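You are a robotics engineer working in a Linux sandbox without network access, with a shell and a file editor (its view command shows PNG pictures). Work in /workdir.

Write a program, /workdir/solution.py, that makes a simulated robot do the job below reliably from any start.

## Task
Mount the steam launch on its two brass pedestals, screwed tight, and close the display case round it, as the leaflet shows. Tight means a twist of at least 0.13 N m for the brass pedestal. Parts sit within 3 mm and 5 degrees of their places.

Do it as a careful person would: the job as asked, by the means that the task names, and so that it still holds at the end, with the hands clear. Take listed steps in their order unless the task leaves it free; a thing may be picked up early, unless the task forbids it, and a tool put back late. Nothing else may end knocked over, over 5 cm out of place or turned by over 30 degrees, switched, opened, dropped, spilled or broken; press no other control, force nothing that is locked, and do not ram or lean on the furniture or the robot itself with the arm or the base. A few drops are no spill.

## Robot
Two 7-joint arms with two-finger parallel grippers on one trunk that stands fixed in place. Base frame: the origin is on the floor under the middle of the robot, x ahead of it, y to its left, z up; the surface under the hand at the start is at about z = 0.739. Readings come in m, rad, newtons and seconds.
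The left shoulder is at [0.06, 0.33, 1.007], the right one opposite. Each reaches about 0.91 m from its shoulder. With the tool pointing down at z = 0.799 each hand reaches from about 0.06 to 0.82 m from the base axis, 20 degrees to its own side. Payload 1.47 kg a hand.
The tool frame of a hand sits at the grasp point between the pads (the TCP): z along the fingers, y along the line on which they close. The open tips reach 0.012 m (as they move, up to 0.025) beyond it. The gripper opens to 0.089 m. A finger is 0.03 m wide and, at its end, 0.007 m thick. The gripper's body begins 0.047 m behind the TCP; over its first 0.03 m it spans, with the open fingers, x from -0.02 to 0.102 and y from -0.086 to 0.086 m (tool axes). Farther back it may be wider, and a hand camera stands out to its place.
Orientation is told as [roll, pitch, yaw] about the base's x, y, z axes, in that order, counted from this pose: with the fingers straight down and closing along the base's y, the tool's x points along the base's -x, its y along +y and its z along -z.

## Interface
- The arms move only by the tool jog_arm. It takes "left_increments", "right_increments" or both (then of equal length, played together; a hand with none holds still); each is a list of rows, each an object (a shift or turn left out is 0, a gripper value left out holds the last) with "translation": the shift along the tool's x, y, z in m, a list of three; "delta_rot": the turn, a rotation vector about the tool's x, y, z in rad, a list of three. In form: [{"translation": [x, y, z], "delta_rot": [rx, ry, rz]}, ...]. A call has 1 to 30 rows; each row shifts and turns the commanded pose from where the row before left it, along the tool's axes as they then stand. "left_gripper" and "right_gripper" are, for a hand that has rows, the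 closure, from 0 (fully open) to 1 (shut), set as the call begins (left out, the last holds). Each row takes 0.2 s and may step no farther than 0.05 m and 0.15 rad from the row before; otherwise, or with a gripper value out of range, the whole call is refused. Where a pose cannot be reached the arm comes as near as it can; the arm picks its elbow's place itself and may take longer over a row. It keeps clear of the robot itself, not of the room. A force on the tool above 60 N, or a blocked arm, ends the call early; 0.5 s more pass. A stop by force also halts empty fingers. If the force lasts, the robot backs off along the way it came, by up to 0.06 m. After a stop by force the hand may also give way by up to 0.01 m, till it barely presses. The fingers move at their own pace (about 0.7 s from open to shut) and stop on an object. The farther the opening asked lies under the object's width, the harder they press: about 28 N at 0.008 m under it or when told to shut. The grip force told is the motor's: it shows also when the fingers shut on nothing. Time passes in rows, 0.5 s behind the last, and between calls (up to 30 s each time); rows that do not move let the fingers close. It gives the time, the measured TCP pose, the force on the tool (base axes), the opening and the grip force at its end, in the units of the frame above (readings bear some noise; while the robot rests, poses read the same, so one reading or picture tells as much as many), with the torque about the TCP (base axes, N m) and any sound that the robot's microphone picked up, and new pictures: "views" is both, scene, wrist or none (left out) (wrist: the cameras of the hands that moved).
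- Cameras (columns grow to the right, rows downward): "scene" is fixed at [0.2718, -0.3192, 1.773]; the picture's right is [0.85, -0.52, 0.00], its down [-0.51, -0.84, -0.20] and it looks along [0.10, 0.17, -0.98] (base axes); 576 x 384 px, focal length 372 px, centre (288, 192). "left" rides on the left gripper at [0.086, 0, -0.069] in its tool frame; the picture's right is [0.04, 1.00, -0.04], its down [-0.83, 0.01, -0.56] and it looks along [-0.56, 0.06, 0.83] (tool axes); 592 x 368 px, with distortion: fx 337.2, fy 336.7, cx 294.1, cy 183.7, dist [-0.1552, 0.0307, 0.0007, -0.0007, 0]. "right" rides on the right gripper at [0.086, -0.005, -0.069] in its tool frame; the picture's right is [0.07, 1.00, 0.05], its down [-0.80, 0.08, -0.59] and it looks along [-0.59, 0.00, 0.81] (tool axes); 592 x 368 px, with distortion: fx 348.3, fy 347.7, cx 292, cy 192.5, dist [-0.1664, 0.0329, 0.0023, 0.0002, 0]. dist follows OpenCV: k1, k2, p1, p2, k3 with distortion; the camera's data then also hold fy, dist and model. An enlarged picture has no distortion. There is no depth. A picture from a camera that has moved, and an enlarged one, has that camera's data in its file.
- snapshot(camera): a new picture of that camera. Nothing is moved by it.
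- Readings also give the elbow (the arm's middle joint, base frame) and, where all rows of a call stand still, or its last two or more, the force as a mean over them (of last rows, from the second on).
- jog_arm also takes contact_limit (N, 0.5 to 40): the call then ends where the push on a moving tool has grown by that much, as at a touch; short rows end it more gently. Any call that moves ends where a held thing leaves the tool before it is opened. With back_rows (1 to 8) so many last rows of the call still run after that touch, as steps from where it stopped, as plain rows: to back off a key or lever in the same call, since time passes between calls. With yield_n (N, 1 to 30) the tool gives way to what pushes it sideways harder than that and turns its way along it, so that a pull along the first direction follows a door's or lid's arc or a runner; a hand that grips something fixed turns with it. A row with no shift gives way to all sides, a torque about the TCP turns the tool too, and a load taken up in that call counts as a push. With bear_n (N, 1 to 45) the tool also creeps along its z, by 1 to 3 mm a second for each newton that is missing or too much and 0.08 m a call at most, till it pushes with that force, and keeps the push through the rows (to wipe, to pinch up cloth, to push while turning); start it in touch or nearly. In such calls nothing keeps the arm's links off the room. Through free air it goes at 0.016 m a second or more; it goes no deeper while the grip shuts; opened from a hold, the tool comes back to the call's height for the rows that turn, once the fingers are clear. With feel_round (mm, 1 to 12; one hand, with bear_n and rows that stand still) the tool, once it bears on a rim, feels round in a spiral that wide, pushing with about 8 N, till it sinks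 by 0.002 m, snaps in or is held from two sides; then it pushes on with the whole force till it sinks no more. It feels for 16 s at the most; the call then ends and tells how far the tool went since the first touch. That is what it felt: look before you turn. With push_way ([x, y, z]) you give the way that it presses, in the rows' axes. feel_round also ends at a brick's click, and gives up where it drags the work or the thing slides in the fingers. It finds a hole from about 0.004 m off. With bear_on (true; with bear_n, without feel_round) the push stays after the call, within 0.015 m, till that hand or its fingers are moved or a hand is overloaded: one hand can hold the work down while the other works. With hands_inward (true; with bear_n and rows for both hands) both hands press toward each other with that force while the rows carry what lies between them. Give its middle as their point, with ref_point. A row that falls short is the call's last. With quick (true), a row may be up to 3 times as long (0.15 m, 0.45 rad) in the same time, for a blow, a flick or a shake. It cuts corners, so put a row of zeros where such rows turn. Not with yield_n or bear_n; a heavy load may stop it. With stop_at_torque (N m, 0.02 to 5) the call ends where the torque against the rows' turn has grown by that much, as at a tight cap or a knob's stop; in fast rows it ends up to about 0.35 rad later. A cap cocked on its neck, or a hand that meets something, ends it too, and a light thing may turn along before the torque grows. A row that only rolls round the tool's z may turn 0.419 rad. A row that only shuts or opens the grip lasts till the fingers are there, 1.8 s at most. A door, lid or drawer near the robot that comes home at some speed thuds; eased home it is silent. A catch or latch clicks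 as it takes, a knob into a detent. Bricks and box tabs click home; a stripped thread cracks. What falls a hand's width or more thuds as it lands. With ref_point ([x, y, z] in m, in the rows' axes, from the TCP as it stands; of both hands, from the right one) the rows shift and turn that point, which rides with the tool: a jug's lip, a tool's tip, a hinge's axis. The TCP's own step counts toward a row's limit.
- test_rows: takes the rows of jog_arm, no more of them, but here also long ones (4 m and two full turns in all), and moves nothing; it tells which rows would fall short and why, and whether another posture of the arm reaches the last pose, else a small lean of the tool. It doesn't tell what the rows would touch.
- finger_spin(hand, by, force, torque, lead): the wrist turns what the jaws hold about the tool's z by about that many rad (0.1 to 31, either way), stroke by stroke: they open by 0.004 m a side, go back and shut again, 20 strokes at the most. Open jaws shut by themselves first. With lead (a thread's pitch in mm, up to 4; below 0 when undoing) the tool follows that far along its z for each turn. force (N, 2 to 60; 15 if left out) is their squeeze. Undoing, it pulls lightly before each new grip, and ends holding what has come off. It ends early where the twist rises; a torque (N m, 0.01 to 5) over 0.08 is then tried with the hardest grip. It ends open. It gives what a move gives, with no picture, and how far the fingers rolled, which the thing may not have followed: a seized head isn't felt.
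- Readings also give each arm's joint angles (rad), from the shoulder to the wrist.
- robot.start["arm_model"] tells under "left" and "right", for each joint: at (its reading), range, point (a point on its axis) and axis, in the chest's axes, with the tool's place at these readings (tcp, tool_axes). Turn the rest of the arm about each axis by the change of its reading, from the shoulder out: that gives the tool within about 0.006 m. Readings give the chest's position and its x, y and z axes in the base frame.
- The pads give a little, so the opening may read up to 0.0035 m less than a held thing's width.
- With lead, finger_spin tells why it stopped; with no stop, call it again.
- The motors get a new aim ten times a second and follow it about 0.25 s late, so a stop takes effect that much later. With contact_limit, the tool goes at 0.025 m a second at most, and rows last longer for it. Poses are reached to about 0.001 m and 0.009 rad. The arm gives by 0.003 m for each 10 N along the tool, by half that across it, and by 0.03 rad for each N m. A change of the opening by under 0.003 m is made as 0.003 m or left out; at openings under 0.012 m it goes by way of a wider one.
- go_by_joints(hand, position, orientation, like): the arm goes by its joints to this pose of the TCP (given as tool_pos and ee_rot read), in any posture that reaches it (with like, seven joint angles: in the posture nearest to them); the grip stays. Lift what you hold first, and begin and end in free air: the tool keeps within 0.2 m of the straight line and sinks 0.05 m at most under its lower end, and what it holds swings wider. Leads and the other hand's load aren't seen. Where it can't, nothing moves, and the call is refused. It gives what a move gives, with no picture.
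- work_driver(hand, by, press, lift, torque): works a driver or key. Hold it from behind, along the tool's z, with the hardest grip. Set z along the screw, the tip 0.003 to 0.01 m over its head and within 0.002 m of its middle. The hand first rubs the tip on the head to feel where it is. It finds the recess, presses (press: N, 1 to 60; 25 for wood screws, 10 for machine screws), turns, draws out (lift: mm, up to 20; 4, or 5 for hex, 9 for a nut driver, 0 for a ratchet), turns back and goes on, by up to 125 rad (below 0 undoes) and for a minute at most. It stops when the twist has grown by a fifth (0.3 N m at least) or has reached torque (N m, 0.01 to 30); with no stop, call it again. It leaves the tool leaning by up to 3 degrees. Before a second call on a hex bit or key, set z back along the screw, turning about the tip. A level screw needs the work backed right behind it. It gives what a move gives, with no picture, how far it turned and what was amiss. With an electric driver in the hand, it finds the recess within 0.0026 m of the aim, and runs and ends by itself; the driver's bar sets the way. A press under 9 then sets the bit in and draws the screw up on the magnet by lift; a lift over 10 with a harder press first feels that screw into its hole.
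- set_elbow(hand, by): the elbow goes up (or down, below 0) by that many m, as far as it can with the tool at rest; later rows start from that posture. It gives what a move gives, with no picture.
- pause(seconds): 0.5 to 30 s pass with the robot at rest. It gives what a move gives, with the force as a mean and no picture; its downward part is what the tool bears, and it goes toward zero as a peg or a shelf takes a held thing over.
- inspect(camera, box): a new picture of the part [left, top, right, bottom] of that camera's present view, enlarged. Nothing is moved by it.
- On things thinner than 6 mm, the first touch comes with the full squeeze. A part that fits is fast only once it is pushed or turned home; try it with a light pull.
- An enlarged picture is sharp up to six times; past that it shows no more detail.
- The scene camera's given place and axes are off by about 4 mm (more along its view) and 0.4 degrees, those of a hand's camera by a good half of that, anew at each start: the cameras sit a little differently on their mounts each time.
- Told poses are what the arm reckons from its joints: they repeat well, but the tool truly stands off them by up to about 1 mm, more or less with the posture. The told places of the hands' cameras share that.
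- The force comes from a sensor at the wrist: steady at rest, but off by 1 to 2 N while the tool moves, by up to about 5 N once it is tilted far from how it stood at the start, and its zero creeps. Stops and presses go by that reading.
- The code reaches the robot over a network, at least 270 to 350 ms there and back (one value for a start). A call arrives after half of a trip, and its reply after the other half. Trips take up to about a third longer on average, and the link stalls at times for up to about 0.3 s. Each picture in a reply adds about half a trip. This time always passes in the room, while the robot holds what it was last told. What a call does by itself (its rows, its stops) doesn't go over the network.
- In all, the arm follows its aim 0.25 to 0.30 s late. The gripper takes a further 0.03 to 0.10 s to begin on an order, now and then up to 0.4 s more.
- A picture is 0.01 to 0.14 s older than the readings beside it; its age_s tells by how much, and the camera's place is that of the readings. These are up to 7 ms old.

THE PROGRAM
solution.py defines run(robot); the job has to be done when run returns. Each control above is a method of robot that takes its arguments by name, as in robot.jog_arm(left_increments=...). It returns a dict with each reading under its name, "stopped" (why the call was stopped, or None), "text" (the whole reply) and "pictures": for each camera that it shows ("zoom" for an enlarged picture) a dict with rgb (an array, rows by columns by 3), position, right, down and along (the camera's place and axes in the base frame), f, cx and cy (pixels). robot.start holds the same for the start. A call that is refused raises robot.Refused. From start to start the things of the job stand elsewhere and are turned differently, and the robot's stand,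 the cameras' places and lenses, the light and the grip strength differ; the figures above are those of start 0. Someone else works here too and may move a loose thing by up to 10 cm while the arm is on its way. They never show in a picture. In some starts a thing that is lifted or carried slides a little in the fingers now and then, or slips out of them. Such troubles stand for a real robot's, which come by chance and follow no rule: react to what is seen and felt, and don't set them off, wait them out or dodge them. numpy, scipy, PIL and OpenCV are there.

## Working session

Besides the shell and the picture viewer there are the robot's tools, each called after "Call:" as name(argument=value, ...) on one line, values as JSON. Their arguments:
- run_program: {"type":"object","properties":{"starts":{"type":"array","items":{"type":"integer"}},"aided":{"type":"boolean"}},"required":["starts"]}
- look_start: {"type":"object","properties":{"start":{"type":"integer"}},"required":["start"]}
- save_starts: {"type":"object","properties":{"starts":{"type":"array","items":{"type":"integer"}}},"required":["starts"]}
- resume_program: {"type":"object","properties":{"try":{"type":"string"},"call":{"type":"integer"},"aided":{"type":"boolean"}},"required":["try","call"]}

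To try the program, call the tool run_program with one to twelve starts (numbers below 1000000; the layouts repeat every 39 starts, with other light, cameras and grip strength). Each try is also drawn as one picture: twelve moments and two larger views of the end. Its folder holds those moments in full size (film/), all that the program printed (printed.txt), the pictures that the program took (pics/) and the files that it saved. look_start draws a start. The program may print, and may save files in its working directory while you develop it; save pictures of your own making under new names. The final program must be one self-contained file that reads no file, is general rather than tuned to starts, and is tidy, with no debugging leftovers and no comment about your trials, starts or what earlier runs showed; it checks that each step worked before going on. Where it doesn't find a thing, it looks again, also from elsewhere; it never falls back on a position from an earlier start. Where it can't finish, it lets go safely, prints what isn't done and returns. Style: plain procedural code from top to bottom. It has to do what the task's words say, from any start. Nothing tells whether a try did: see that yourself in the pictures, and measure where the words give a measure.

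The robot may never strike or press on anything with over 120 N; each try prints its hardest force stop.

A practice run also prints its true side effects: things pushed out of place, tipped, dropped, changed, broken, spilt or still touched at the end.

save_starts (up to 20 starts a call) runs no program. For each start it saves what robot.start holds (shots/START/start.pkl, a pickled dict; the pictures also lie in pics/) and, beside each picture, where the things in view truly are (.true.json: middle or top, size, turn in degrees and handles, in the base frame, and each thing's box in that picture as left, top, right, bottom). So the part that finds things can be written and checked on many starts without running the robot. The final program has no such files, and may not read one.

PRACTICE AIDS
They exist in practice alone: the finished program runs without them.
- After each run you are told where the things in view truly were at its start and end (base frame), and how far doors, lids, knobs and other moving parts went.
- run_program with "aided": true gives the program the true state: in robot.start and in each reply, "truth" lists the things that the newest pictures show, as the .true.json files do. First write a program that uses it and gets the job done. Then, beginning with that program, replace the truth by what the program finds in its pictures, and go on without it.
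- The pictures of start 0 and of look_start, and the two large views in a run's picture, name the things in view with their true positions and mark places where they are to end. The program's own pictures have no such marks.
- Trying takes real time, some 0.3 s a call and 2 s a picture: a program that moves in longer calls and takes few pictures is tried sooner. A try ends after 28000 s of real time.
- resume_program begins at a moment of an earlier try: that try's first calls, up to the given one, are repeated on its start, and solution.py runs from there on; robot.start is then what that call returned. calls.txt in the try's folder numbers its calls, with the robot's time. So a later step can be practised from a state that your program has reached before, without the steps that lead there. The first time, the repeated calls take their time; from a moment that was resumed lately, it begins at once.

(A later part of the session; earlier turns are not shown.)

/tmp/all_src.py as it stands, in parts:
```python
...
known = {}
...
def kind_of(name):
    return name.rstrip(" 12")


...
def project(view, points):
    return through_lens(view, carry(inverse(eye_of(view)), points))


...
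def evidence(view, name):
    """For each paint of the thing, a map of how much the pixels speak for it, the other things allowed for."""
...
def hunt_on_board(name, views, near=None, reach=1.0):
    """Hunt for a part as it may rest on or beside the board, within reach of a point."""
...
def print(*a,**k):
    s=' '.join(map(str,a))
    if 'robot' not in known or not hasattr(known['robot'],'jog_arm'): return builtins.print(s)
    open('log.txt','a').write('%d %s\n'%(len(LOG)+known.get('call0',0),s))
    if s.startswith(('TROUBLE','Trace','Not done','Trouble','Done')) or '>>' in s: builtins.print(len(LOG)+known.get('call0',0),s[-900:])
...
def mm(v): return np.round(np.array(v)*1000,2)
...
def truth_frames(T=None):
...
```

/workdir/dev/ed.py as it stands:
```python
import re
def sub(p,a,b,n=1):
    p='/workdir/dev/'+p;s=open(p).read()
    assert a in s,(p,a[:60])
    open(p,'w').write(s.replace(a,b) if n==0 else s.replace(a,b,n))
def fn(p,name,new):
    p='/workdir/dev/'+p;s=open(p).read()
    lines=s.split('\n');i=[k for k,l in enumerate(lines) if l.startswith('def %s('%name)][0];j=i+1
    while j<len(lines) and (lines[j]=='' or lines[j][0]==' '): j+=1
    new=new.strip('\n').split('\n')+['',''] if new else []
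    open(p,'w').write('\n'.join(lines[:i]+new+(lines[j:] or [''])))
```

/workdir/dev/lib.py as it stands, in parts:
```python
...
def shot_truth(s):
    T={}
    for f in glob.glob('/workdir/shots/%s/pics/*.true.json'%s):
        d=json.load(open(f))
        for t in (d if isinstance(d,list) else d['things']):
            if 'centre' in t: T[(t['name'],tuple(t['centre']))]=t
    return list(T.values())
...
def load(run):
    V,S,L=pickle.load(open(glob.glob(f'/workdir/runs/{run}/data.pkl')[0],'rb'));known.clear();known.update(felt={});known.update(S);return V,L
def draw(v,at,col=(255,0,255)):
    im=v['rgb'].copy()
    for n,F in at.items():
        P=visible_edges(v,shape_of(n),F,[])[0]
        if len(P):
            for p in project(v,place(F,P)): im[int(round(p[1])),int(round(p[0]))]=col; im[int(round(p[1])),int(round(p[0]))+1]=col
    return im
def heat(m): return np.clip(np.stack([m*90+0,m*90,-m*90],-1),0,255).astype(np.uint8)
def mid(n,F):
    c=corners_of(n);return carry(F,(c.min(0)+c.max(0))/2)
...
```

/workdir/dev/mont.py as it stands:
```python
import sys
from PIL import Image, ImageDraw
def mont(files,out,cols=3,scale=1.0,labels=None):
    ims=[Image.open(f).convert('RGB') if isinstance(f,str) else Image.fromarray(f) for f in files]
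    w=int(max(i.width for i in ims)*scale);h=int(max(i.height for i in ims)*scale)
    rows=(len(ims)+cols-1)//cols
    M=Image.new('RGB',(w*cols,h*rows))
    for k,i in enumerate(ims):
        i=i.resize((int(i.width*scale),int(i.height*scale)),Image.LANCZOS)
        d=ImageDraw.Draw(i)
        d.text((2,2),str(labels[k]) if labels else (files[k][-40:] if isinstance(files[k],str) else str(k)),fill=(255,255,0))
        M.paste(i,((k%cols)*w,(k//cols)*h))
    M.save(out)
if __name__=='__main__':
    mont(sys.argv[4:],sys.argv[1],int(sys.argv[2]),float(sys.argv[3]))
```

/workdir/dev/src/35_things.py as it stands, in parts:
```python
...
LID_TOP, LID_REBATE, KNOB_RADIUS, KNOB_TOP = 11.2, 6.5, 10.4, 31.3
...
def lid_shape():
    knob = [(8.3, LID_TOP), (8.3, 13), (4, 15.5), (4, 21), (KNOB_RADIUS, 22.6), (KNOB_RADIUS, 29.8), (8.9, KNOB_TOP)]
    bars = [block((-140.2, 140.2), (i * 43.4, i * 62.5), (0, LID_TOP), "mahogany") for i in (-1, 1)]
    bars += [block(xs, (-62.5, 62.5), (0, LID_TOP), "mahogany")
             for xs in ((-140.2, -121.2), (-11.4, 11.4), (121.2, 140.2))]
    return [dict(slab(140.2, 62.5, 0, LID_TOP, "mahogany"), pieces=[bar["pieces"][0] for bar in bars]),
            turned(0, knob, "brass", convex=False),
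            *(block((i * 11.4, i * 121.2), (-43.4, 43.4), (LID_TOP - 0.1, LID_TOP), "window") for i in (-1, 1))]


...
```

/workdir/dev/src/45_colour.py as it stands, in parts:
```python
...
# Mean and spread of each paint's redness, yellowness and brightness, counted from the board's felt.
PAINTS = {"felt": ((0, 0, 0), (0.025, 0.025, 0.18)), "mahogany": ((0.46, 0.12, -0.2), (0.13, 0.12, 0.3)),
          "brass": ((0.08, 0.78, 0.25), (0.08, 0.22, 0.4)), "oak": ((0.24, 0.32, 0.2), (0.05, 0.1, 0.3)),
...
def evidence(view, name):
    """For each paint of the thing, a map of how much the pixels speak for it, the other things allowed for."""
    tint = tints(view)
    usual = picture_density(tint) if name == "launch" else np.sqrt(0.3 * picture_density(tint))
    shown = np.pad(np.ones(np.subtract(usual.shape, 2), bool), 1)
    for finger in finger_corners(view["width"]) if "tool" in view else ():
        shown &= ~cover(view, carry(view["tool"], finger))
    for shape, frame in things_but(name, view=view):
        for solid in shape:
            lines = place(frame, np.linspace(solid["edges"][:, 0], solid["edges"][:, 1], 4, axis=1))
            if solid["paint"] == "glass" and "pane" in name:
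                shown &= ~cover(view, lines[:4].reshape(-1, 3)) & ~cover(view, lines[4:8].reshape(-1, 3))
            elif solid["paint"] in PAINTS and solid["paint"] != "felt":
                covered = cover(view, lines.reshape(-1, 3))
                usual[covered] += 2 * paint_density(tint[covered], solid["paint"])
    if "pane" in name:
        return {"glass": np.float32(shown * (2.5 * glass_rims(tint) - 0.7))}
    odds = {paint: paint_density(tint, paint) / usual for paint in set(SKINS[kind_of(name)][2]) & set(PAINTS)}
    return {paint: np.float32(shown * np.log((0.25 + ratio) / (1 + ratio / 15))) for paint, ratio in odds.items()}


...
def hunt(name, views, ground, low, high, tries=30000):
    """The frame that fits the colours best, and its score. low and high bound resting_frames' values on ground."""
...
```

View /tmp/m.png

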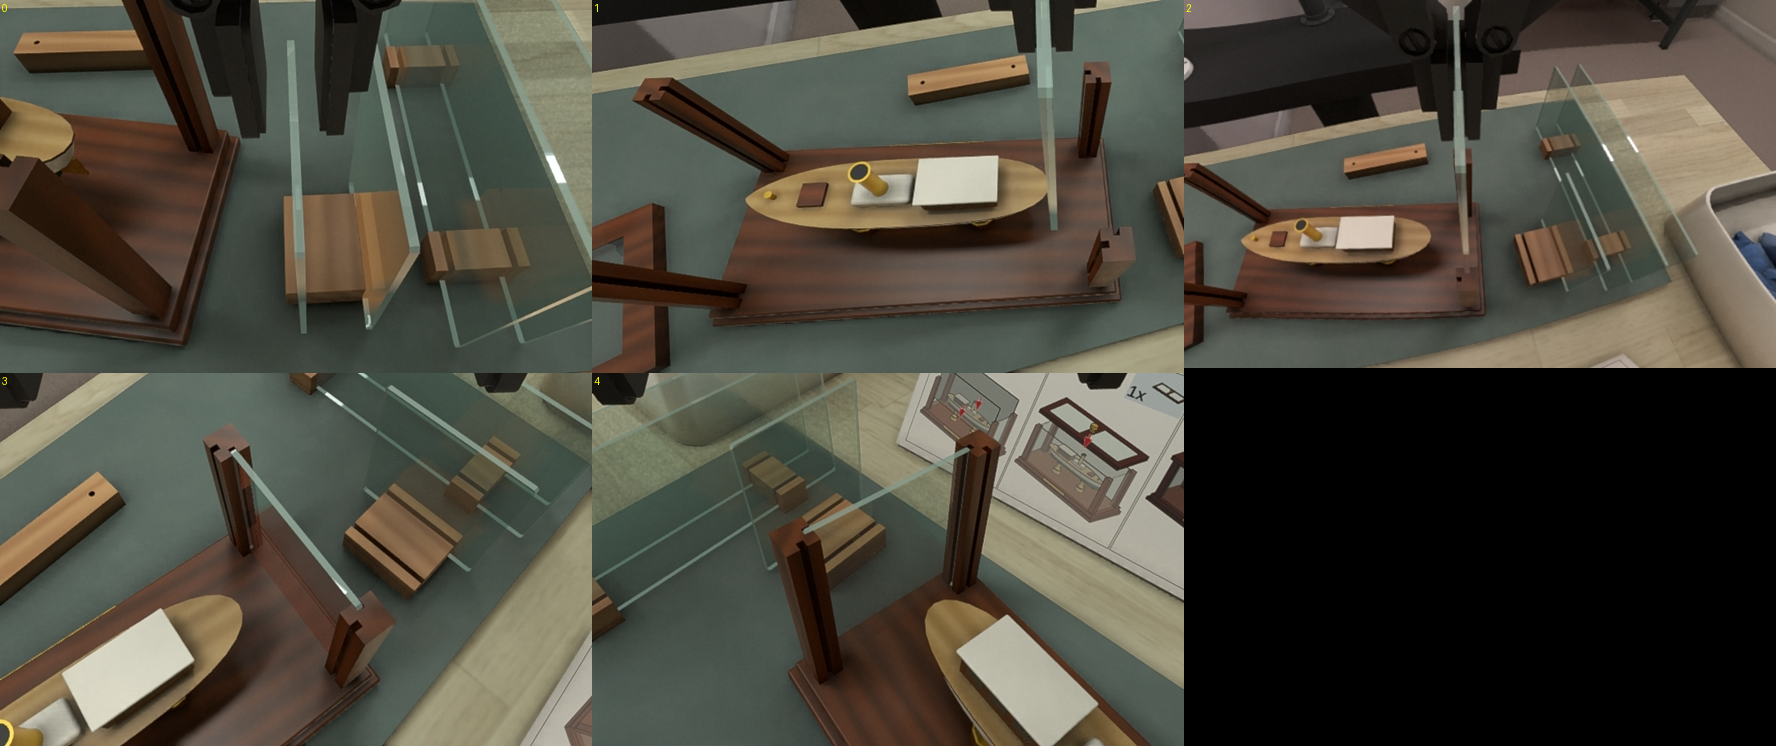

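```bash
cd /workdir/dev; cat > moves.py <<'E'
import sys;sys.path.insert(0,'/workdir/dev')
from lib import *
for run in sys.argv[2:]:
    V,L=load(run);seen={}
    for i,(c,a,r) in enumerate(L[:int(sys.argv[1])]):
        if c not in('snapshot','inspect'): continue
        for t in r.get('truth',[]):
            if 'centre' not in t: continue
            p=np.array(t['centre']);old=seen.setdefault(t['name'],[])
            if not any(np.linalg.norm(p-q)<.004 for q in old):
                old.append(p)
                if len(old)>(2 if 'pane' in t['name'] or 'pedestal' in t['name'] else 1): print(run,i+1,t['name'],mm(p).round(),[mm(q).round() for q in old[:-1]],t.get('tilt'))
E
python3 moves.py 97 026_start1 026_start3; python3 moves.py 76 026_start2 026_start4; head -24 ../runs/026_start3/log.txt | cut -c1-150; head -12 ../runs/026_start1/log.txt | cut -c1-150; ls -l --time-style=full-iso ../runs/026_start2/ck_{survey,end}.pkl ../runs/026_start4/ck_{survey,end}.pkl ../runs/026_start3/ck_{survey,end}.pkl | cut -c30-
cat > /tmp/a.py <<'E'
import sys;sys.path.insert(0,'/workdir/dev')
from lib import *
V,L=load('026_start3')
known.update(pickle.load(open('/workdir/runs/026_start3/ck_survey.pkl','rb')))
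mont([draw(v,known['at'])[::-1,::-1] for v in V[:4]],'/tmp/m.png',2,1.3)
E
python3 /tmp/a.py
```

```text
026_start1 75 brass pedestal [ 399. -206.  772.] [array([ 433., -128.,  773.]), array([ 405., -306.,  773.])] 103
026_start3 86 brass pedestal [ 477. -149.  759.] [array([445., -57., 759.]), array([569., -97., 759.])] 90
1    elbow left [-30.01 -59.68   7.76] 1.1
4    elbow right [-16.94  30.3    1.85] 8.8
8 board 0.3183465659823675 0.8497942386831275 1.0750317780932392
13    elbow left [ 31.66 -44.63   3.87] 31.2
15    hunt base 0.29 [53. -4.  3.] 1.0
15    hunt lid 0.02 [ 185. -301.    6.] 1.0
15    hunt launch 0.0 [ 214. -370.    7.] 0.91
15    hunt pedestal 1 0.36 [ -37. -151.   19.] 0.17
15    hunt pedestal 2 0.36 [-148.  -69.    8.] 0.79
15 == checkpoint survey call 15 t 36.7
17    elbow right [5.22 6.58 0.65] 53.0
29 calib left 0.96 1.0403 [-1.54  1.42 -2.41  0.64  0.04  0.34  0.61] [ 0.28 -2.29 -2.51] mm [  0.    0.  -14.1] mrad
31    glance base 0.94 [-0.  0.  0.] mm [-0. -0. -0.] mrad err [-0.2  0.2  1.2]
36 touch -1.31 0.96 1.0414 [-1.76  0.75 -1.78  0.11  0.05  0.71  1.52]
36 == checkpoint cal1 call 36 t 95.8
47 calib right 0.97 1.0417 [ 0.72 -1.55  0.44  3.91 -0.15  1.73 -0.8 ] [ 0.14 -0.02  1.01] mm [0.  0.  1.6] mrad
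49    glance base 0.95 [-0. -0. -0.] mm [ 0. -0.  0.] mrad err [0.  0.2 0.9]
54 touch -0.94 0.96 1.0415 [ 0.68 -2.2   1.24  3.44 -0.14  1.93 -0.92]
54 == checkpoint cal2 call 54 t 138.3
57 plate 0.42297772
57 == checkpoint plate call 57 t 150.1
63    hunt long pane 1 0.57 [ 36. 296.   3.] 1.0
63    long pane 1 0.8
63    hunt long pane 2 0.48 [ 27. 333.   0.] 1.0
3    elbow right [-1.35  6.37 -0.25] 8.4
7 board 0.28322234082577835 0.9186507936507936 1.0052908335990753
14    hunt base 0.28 [46.  1. -2.] 1.0
14    hunt lid 0.01 [  61. -306.    1.] 1.0
14    hunt launch 0.28 [-97. 120.  -4.] 0.66
14    hunt pedestal 1 0.44 [-56. -99.   8.] 0.13
14    hunt pedestal 2 0.24 [ -51. -291.   -6.] 0.76
14 == checkpoint survey call 14 t 34.7
28 calib right 0.95 1.0107 [ 1.44 -1.82  1.65 -2.65  0.28  2.89 -4.56] [-1.52 -0.54 -2.99] mm [ 0.   0.  -3.5] mrad
30    glance base 0.96 [ 0. -0. -0.] mm [ 0. -0. -0.] mrad err [0.2 0.3 0.4]
35 touch -0.53 0.95 1.0107 [ 1.35 -2.17  2.03 -2.91  0.26  2.94 -4.37]
35 == checkpoint cal1 call 35 t 83.2
145 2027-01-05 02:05:46.134297641 +0000 ../runs/026_start2/ck_end.pkl
624 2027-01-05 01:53:03.053145294 +0000 ../runs/026_start2/ck_survey.pkl
294 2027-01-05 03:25:34.363402380 +0000 ../runs/026_start3/ck_end.pkl
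558 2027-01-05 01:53:02.185341137 +0000 ../runs/026_start3/ck_survey.pkl
184 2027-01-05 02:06:48.949381937 +0000 ../runs/026_start4/ck_end.pkl
558 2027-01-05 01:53:04.109245171 +0000 ../runs/026_start4/ck_survey.pkl
```

View /tmp/m.png

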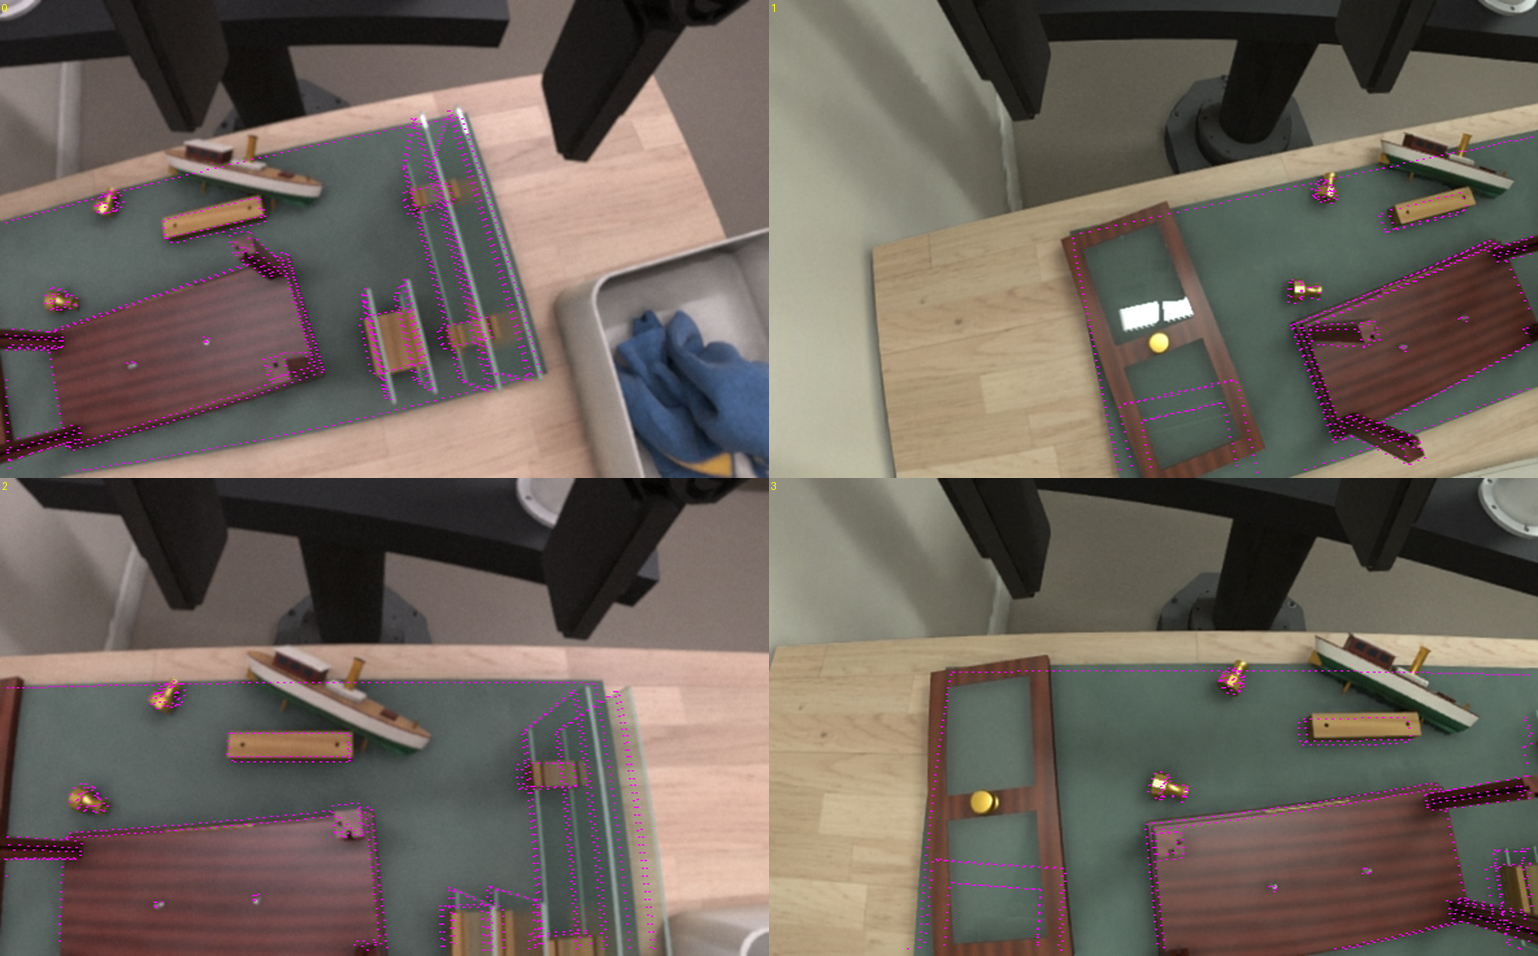

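```bash
cd /workdir/dev; python3 - <<'E'
from ed import *
sub('src/35_things.py','(LID_TOP - 0.1, LID_TOP), "window")','(LID_TOP - 0.1, LID_TOP + 0.1), "window")')
E
ls -d ../runs/*/ | while read d; do [ -f $d/data.pkl ] && echo -n "$(basename $d) "; done; echo; cat t1.py | head -40
cat > /tmp/a.py <<'E'
import sys;sys.path.insert(0,'/workdir/dev')
from lib import *
V,L=load('026_start3')
known.update(pickle.load(open('/workdir/runs/026_start3/ck_survey.pkl','rb')))
V=V[:4]
for n in ('lid','launch','pedestal 1','pedestal 2'): del known['at'][n]
known['at']['lid']=hunt_on_board('lid',V)[0]
for i in range(3): hunt_on_board('launch',V)
T=truth_frames(shot_truth(3))
F,s=hunt_on_board('launch',V,mid('launch',T['launch']),0.02)
ims=[]
for v in V[2:]:
    e=evidence(v,'launch');p=project(v,mid('launch',F)).astype(int)
    crop=lambda im: np.pad(im,((100,100),(100,100),(0,0)))[p[1]+40:p[1]+160,p[0]+10:p[0]+190]
    print(list(e))
    ims+=[crop(draw(v,{'launch':F}))]+[crop(heat(e[k])) for k in ('green','white','deck','cabin')]
mont(ims,'/tmp/m.png',5,2)
E
python3 /tmp/a.py
```

```text
008_start0 009_start1 009_start26 010_start16 011_start0 011_start16 012_start16 013_start16 014_start16 015_start16 016_start1 016_start12 016_start15 016_start17 016_start19 016_start2 016_start22 016_start23 016_start3 016_start4 016_start7 016_start9 017_start0 019_start0 020_start0 021_start0 022_start0 023_start0 025_start0 026_start1 026_start2 026_start3 026_start4 
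from lib import *
import sys
ims=[]
for s in(1,2,3,7,9,15,17,19,22):
    V,L=load(f'016_start{s}');T=known['at'];known['at']={};known['size']=1.01
    W=[v for v in V if v['tag']=='survey'];t=time.time()
    Bd,sc=hunt('board',W,np.eye(4),(.35,-.25,.739,-.4,0),(.65,.3,.739,.4,0),4000)
    Bd,su=fit('board',Bd,W,.012,LEVEL,.03);known['at']['board']=Bd
    o='%d board %.2f %.2f %s %.3f'%(s,sc,su,mm(Bd[:3,3]-T['board'][:3,3]).round(),known['size']-known['true_size'])
    for n,r in(('base',0),('lid',0),('launch',1.7),('pedestal 1',1.85),('pedestal 2',1.85),('long pane 1',.12),('long pane 2',.12),('short pane 1',.12),('short pane 2',.12)):
        if 'pane' in n:
            C=[v for v in V if v['tag']=='panes'];F,sc=hunt(n,C,Bd,(-.08,.1,-.002,-.5,-r),(.16,.38,.006,.5,r))
            F,su=fit(n,F,C,.0015,LOOSE)
        else: F,sc=hunt(n,W,Bd,(-.22,-.45,-.013 if r else 0,-3.5,-r),(.2,.4,.01 if r else 0,3.5,r),30000 if r else 8000)
        known['at'][n]=F
        m=min([k for k in T if kind_of(k)==kind_of(n)],key=lambda k:np.linalg.norm(mid(n,F)-mid(n,T[k])))
        if n=='base':
            known['size']=known['true_size'];F[2,3]=T['base'][2,3]
            F,su=fit(n,F,[v for v in V if v['tag']!='scene'],.006,SLIDING,0,HANDS)
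            Bd[2,3]=F[2,3];Bd,_=fit('board',Bd,W,.005,SLIDING);known['at']['board']=Bd
        elif 'pane' not in n:
            C=[v for v in V if v['tag']==m];x,y,_=carry(inverse(Bd),mid(n,F))
            F,sc=hunt(n,C,Bd,(x-.02,y-.02,-.015 if r else 0,-3.5,-r),(x+.02,y+.02,.012 if r else 0,3.5,r),3000)
            F,su=fit(n,F,C,.004 if 'la' in n else .002,LOOSE)
        known['at'][n]=F
        o+=' | %s %.2f %.2f %dmm %d° %d°'%(n[:3],sc,su,1000*np.linalg.norm(mid(n,F)-mid(n,T[m])),np.degrees(wrap(2*(heading(F[:3,0])-heading(T[m][:3,0])))/2),np.degrees(np.arccos(F[2,2]-1e-9)-np.arccos(T[m][2,2]-1e-9)))
    print(o,round(time.time()-t),flush=True)
   hunt lid 0.14 [ -18. -309.    6.] 1.0
   hunt launch 0.0 [ 248. -128.    3.] 0.69
   hunt launch 0.0 [ 145. -303.    6.] 0.33
   hunt launch 0.06 [-82. 110.  18.] 0.3
   hunt launch 0.17 [-104.   86.   12.] 0.53
[np.str_('deck'), np.str_('brass'), np.str_('mahogany'), np.str_('cabin'), np.str_('white'), np.str_('green')]
[np.str_('deck'), np.str_('brass'), np.str_('mahogany'), np.str_('cabin'), np.str_('white'), np.str_('green')]
```

View /tmp/m.png

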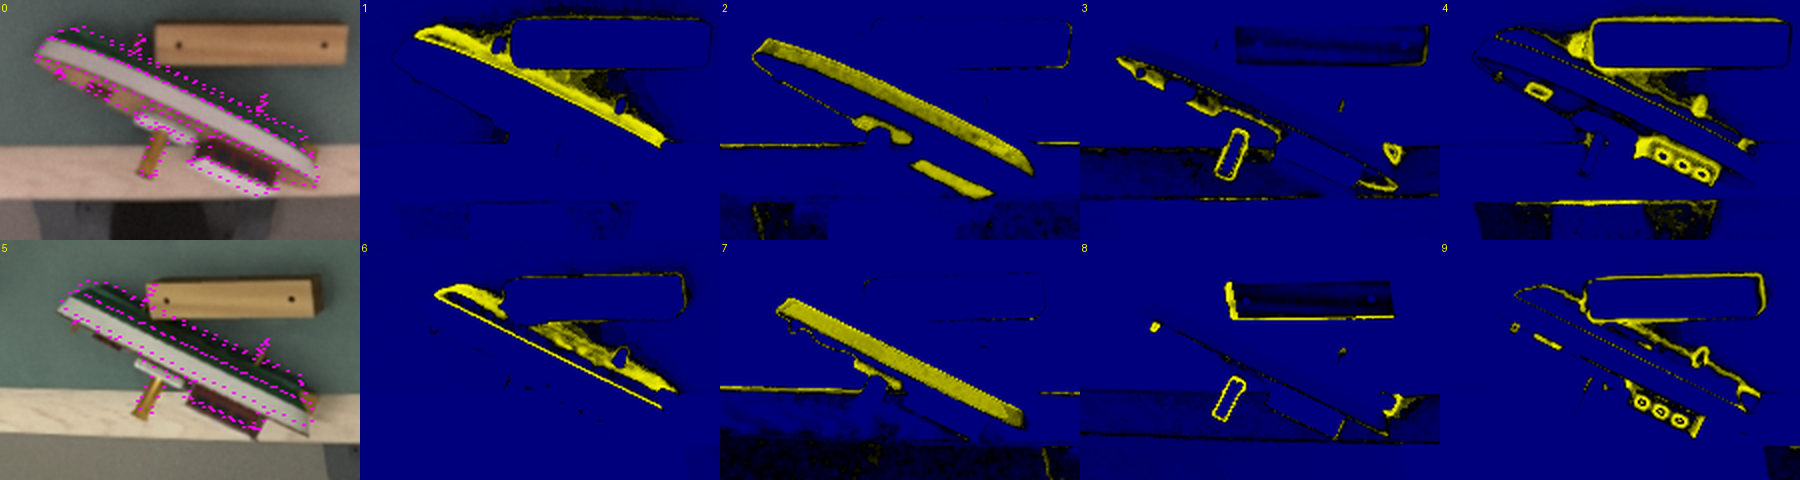

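```bash
cd /workdir/dev; cat > /tmp/a.py <<'E'
import sys;sys.path.insert(0,'/workdir/dev')
from lib import *
V,L=load('026_start1')
vs=[v for v in V if v['call'] in(123,126,276,398,472,505)]
for v in vs:
    n=list(v['held'])[0];F=v['held'][n]
    nm={'pedestal':'brass pedestal','launch':'model steam launch'}.get(kind_of(n),kind_of(n))
    t=min([t for t in L[v['call']-1][2]['truth'] if t['name']==nm],key=lambda t:np.linalg.norm(t['centre']-mid(n,F)))
    print(v['call'],n,'slide in tool axes',mm(v['tool'][:3,:3].T@(t['centre']-mid(n,F))),t.get('tilt'),t['yaw'],v['tool'][2,:3].round(2))
mont([draw(v,v['held'])[::-1,::-1] for v in vs],'/tmp/m.png',3,0.9)
E
python3 /tmp/a.py
```

```text
123 pedestal 1 slide in tool axes [ 0.1   0.1  -0.92] 0 163.0 [ 0.  0. -1.]
126 pedestal 1 slide in tool axes [ 0.41  0.28 -0.12] 0 163.0 [ 0.  0. -1.]
276 pedestal 1 slide in tool axes [-0.15 -1.02  0.13] 0 -168.0 [-0.  0. -1.]
398 pedestal 2 slide in tool axes [ 0.19 -0.07  2.98] 0 84.0 [-0.  0. -1.]
472 launch slide in tool axes [-2.17  0.83  4.93] 3 -96.0 [ 0.17  0.   -0.98]
505 short pane 1 slide in tool axes [-6.67  0.11 17.64] 0 -7.0 [ 0.39 -0.   -0.92]
```

View /tmp/m.png

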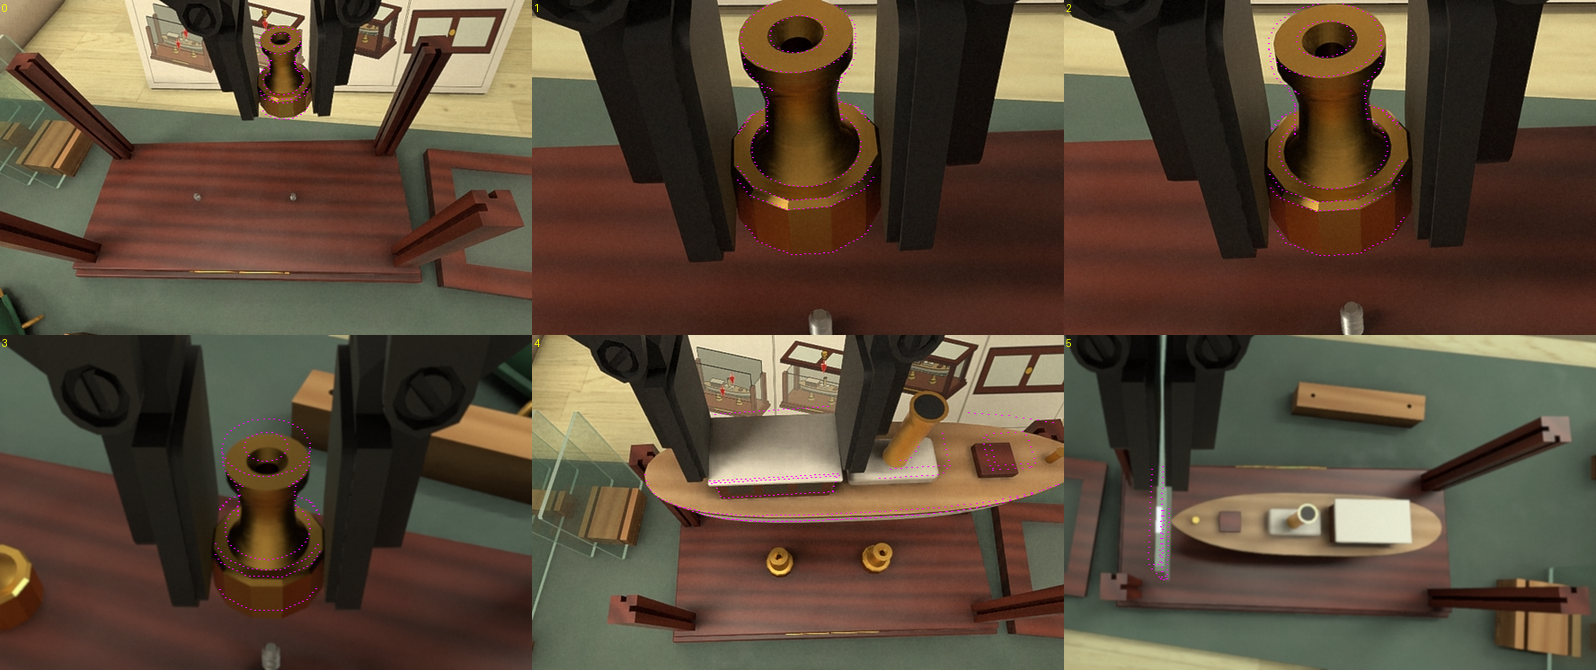

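```bash
cd /workdir/dev; python3 - <<'E'
from ed import *
sub('src/45_colour.py','''    return {paint: np.float32(shown * np.log((0.25 + ratio) / (1 + ratio / 15))) for paint, ratio in odds.items()}''',
'''    return {paint: np.float32(shown * (np.log((0.25 + ratio) / (1 + ratio / 15)) + BIAS[0])) for paint, ratio in odds.items()}''')
sub('src/45_colour.py','PAINTS = {','BIAS=[0]\nPAINTS = {')
E
cat > t7.py <<'E'
from lib import *
import sys
def data():
    for s in (1,2,3,7,9,15,17,19,22,23,12):
        V,L=load(f'016_start{s}');T=dict(known['at']);known['size']=known['true_size']
        W=[v for v in V if v.get('tag')=='survey']
        if W: yield s,W,T
    for s in (1,2,3,4):
        V,L=load(f'026_start{s}');known.update(pickle.load(open(f'/workdir/runs/026_start{s}/ck_panes.pkl','rb')))
        yield 100+s,V[:4],truth_frames(shot_truth(s))
BIAS[0]=float(sys.argv[1]);top=float(sys.argv[2])
for s,W,T in data():
    o='%3d %d'%(s,len(W));t=time.time()
    for rep in range(2):
      known['at']={k:T[k] for k in ('board',)};Bd=T['board']
      for n,r in(('base',0),('lid',0),('launch',2.2),('pedestal 1',1.85),('pedestal 2',1.85)):
        F,sc=hunt(n,W,Bd,(-.23,-.5,-.014 if r else -.002,-3.5,-r),(.22,.42,top if r else .006,3.5,r),30000 if r else 8000)
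        known['at'][n]=F
        e=min(np.linalg.norm(mid(n,F)-mid(n,T[k])) for k in T if kind_of(k)==kind_of(n))
        o+=' %s %.2f %2d%s'%(n[:2],sc,e*1000,'!' if e>.025 else ' ')
      o+='|'
    print(o,round(time.time()-t))
E
export OMP_NUM_THREADS=1; python3 t7.py 0.6 0.03 > /tmp/o1 & python3 t7.py 1.1 0.03 > /tmp/o2; wait; cat /tmp/o1; echo; cat /tmp/o2
```

```text
  1 4 ba 0.39  4  li 0.16  3  la 0.39  5  pe 0.57  2  pe 0.28  3 | ba 0.39  4  li 0.16  2  la 0.39  3  pe 0.57  2  pe 0.28  2 | 18
  2 4 ba 0.51  2  li 0.27  4  la 0.38  4  pe 0.50  4  pe 0.45  7 | ba 0.51  2  li 0.27  5  la 0.39  4  pe 0.50  4  pe 0.45  7 | 18
  3 4 ba 0.38  4  li 0.17  4  la 0.24  3  pe 0.55  4  pe 0.52  3 | ba 0.37  3  li 0.17  4  la 0.28  2  pe 0.55  3  pe 0.52  4 | 17
  7 4 ba 0.44  8  li 0.20  2  la 0.30  3  pe 0.45  2  pe 0.43  2 | ba 0.44  7  li 0.20  2  la 0.30  3  pe 0.45  2  pe 0.43  2 | 18
  9 4 ba 0.37  3  li 0.14  1  la 0.37  1  pe 0.58  4  pe 0.48  1 | ba 0.36  3  li 0.14  1  la 0.37  1  pe 0.57  4  pe 0.48  1 | 18
 15 4 ba 0.54  0  li 0.20  2  la 0.35  4  pe 0.44  1  pe 0.39  1 | ba 0.54  1  li 0.20  3  la 0.33 15  pe 0.44  1  pe 0.39  1 | 18
 17 4 ba 0.40  2  li 0.17  2  la 0.38  3  pe 0.55  5  pe 0.44  3 | ba 0.40  2  li 0.17  1  la 0.40  3  pe 0.55  5  pe 0.43  2 | 18
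 19 4 ba 0.56  5  li 0.19  4  la 0.24  7  pe 0.53  2  pe 0.43  3 | ba 0.55  2  li 0.19  4  la 0.24  7  pe 0.53  2  pe 0.43  3 | 18
 22 4 ba 0.37  4  li 0.15  4  la 0.34  6  pe 0.58  4  pe 0.50  4 | ba 0.37  4  li 0.15  4  la 0.35  2  pe 0.58  4  pe 0.50  4 | 19
101 4 ba 0.45  3  li 0.16  1  la 0.45  5  pe 0.58  1  pe 0.31  7 | ba 0.45  2  li 0.16  0  la 0.43  7  pe 0.59  1  pe 0.32  2 | 18
102 4 ba 0.52  2  li 0.26  0  la 0.33  2  pe 0.56  4  pe 0.49  4 | ba 0.52  1  li 0.26  0  la 0.33  3  pe 0.55  5  pe 0.49  4 | 18
103 4 ba 0.47  2  li 0.20  2  la 0.35  2  pe 0.57  1  pe 0.55  0 | ba 0.47  4  li 0.20  1  la 0.35  1  pe 0.57  1  pe 0.55  0 | 18
104 4 ba 0.47  2  li 0.18  1  la 0.35  3  pe 0.74  3  pe 0.64  1 | ba 0.47  1  li 0.18  1  la 0.34  4  pe 0.74  3  pe 0.64  2 | 18

  1 4 ba 0.50  4  li 0.20  2  la 0.49  4  pe 0.69  1  pe 0.33  2 | ba 0.51  4  li 0.20  3  la 0.47  2  pe 0.69  1  pe 0.36  2 | 18
  2 4 ba 0.65  2  li 0.33  5  la 0.48  3  pe 0.60  3  pe 0.55  5 | ba 0.65  3  li 0.33  5  la 0.48  4  pe 0.60  3  pe 0.55  3 | 18
  3 4 ba 0.48  3  li 0.21  4  la 0.36  3  pe 0.68  4  pe 0.66  4 | ba 0.48  4  li 0.21  4  la 0.40  2  pe 0.68  4  pe 0.66  3 | 18
  7 4 ba 0.56  8  li 0.25  2  la 0.38  3  pe 0.55  3  pe 0.53  2 | ba 0.56  8  li 0.25  2  la 0.37  4  pe 0.55  2  pe 0.53  2 | 18
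  9 4 ba 0.45  3  li 0.17  1  la 0.46  2  pe 0.71  6  pe 0.58  1 | ba 0.47  2  li 0.17  2  la 0.46  3  pe 0.71  4  pe 0.58  1 | 18
 15 4 ba 0.70  0  li 0.26  2  la 0.45  4  pe 0.55  1  pe 0.49  5 | ba 0.69  1  li 0.26  2  la 0.45 15  pe 0.55  1  pe 0.49  1 | 18
 17 4 ba 0.52  6  li 0.21  2  la 0.51  4  pe 0.66  5  pe 0.52  2 | ba 0.52  2  li 0.21  2  la 0.51  3  pe 0.66  5  pe 0.51  6 | 19
 19 4 ba 0.70  2  li 0.24  4  la 0.33  4  pe 0.63  2  pe 0.53  3 | ba 0.70  6  li 0.24  4  la 0.33  3  pe 0.63  2  pe 0.53  3 | 18
 22 4 ba 0.46  4  li 0.19  2  la 0.47  2  pe 0.71  4  pe 0.61  5 | ba 0.46  4  li 0.19  1  la 0.47  3  pe 0.71  4  pe 0.61  5 | 18
101 4 ba 0.59  5  li 0.20  0  la 0.58  2  pe 0.71  2  pe 0.39  6 | ba 0.58  2  li 0.20  1  la 0.57  1  pe 0.71  6  pe 0.39  3 | 18
102 4 ba 0.66  2  li 0.32  1  la 0.41  1  pe 0.70  4  pe 0.59  3 | ba 0.66  1  li 0.32  1  la 0.41  2  pe 0.70  5  pe 0.59  5 | 18
103 4 ba 0.61  4  li 0.24  1  la 0.48  1  pe 0.70  1  pe 0.68  1 | ba 0.61  4  li 0.24  2  la 0.48  1  pe 0.70  1  pe 0.68  2 | 18
104 4 ba 0.62  2  li 0.24  1  la 0.43  2  pe 0.88  3  pe 0.76  5 | ba 0.62  2  li 0.24  1  la 0.42  3  pe 0.88  4  pe 0.76  9 | 18
```

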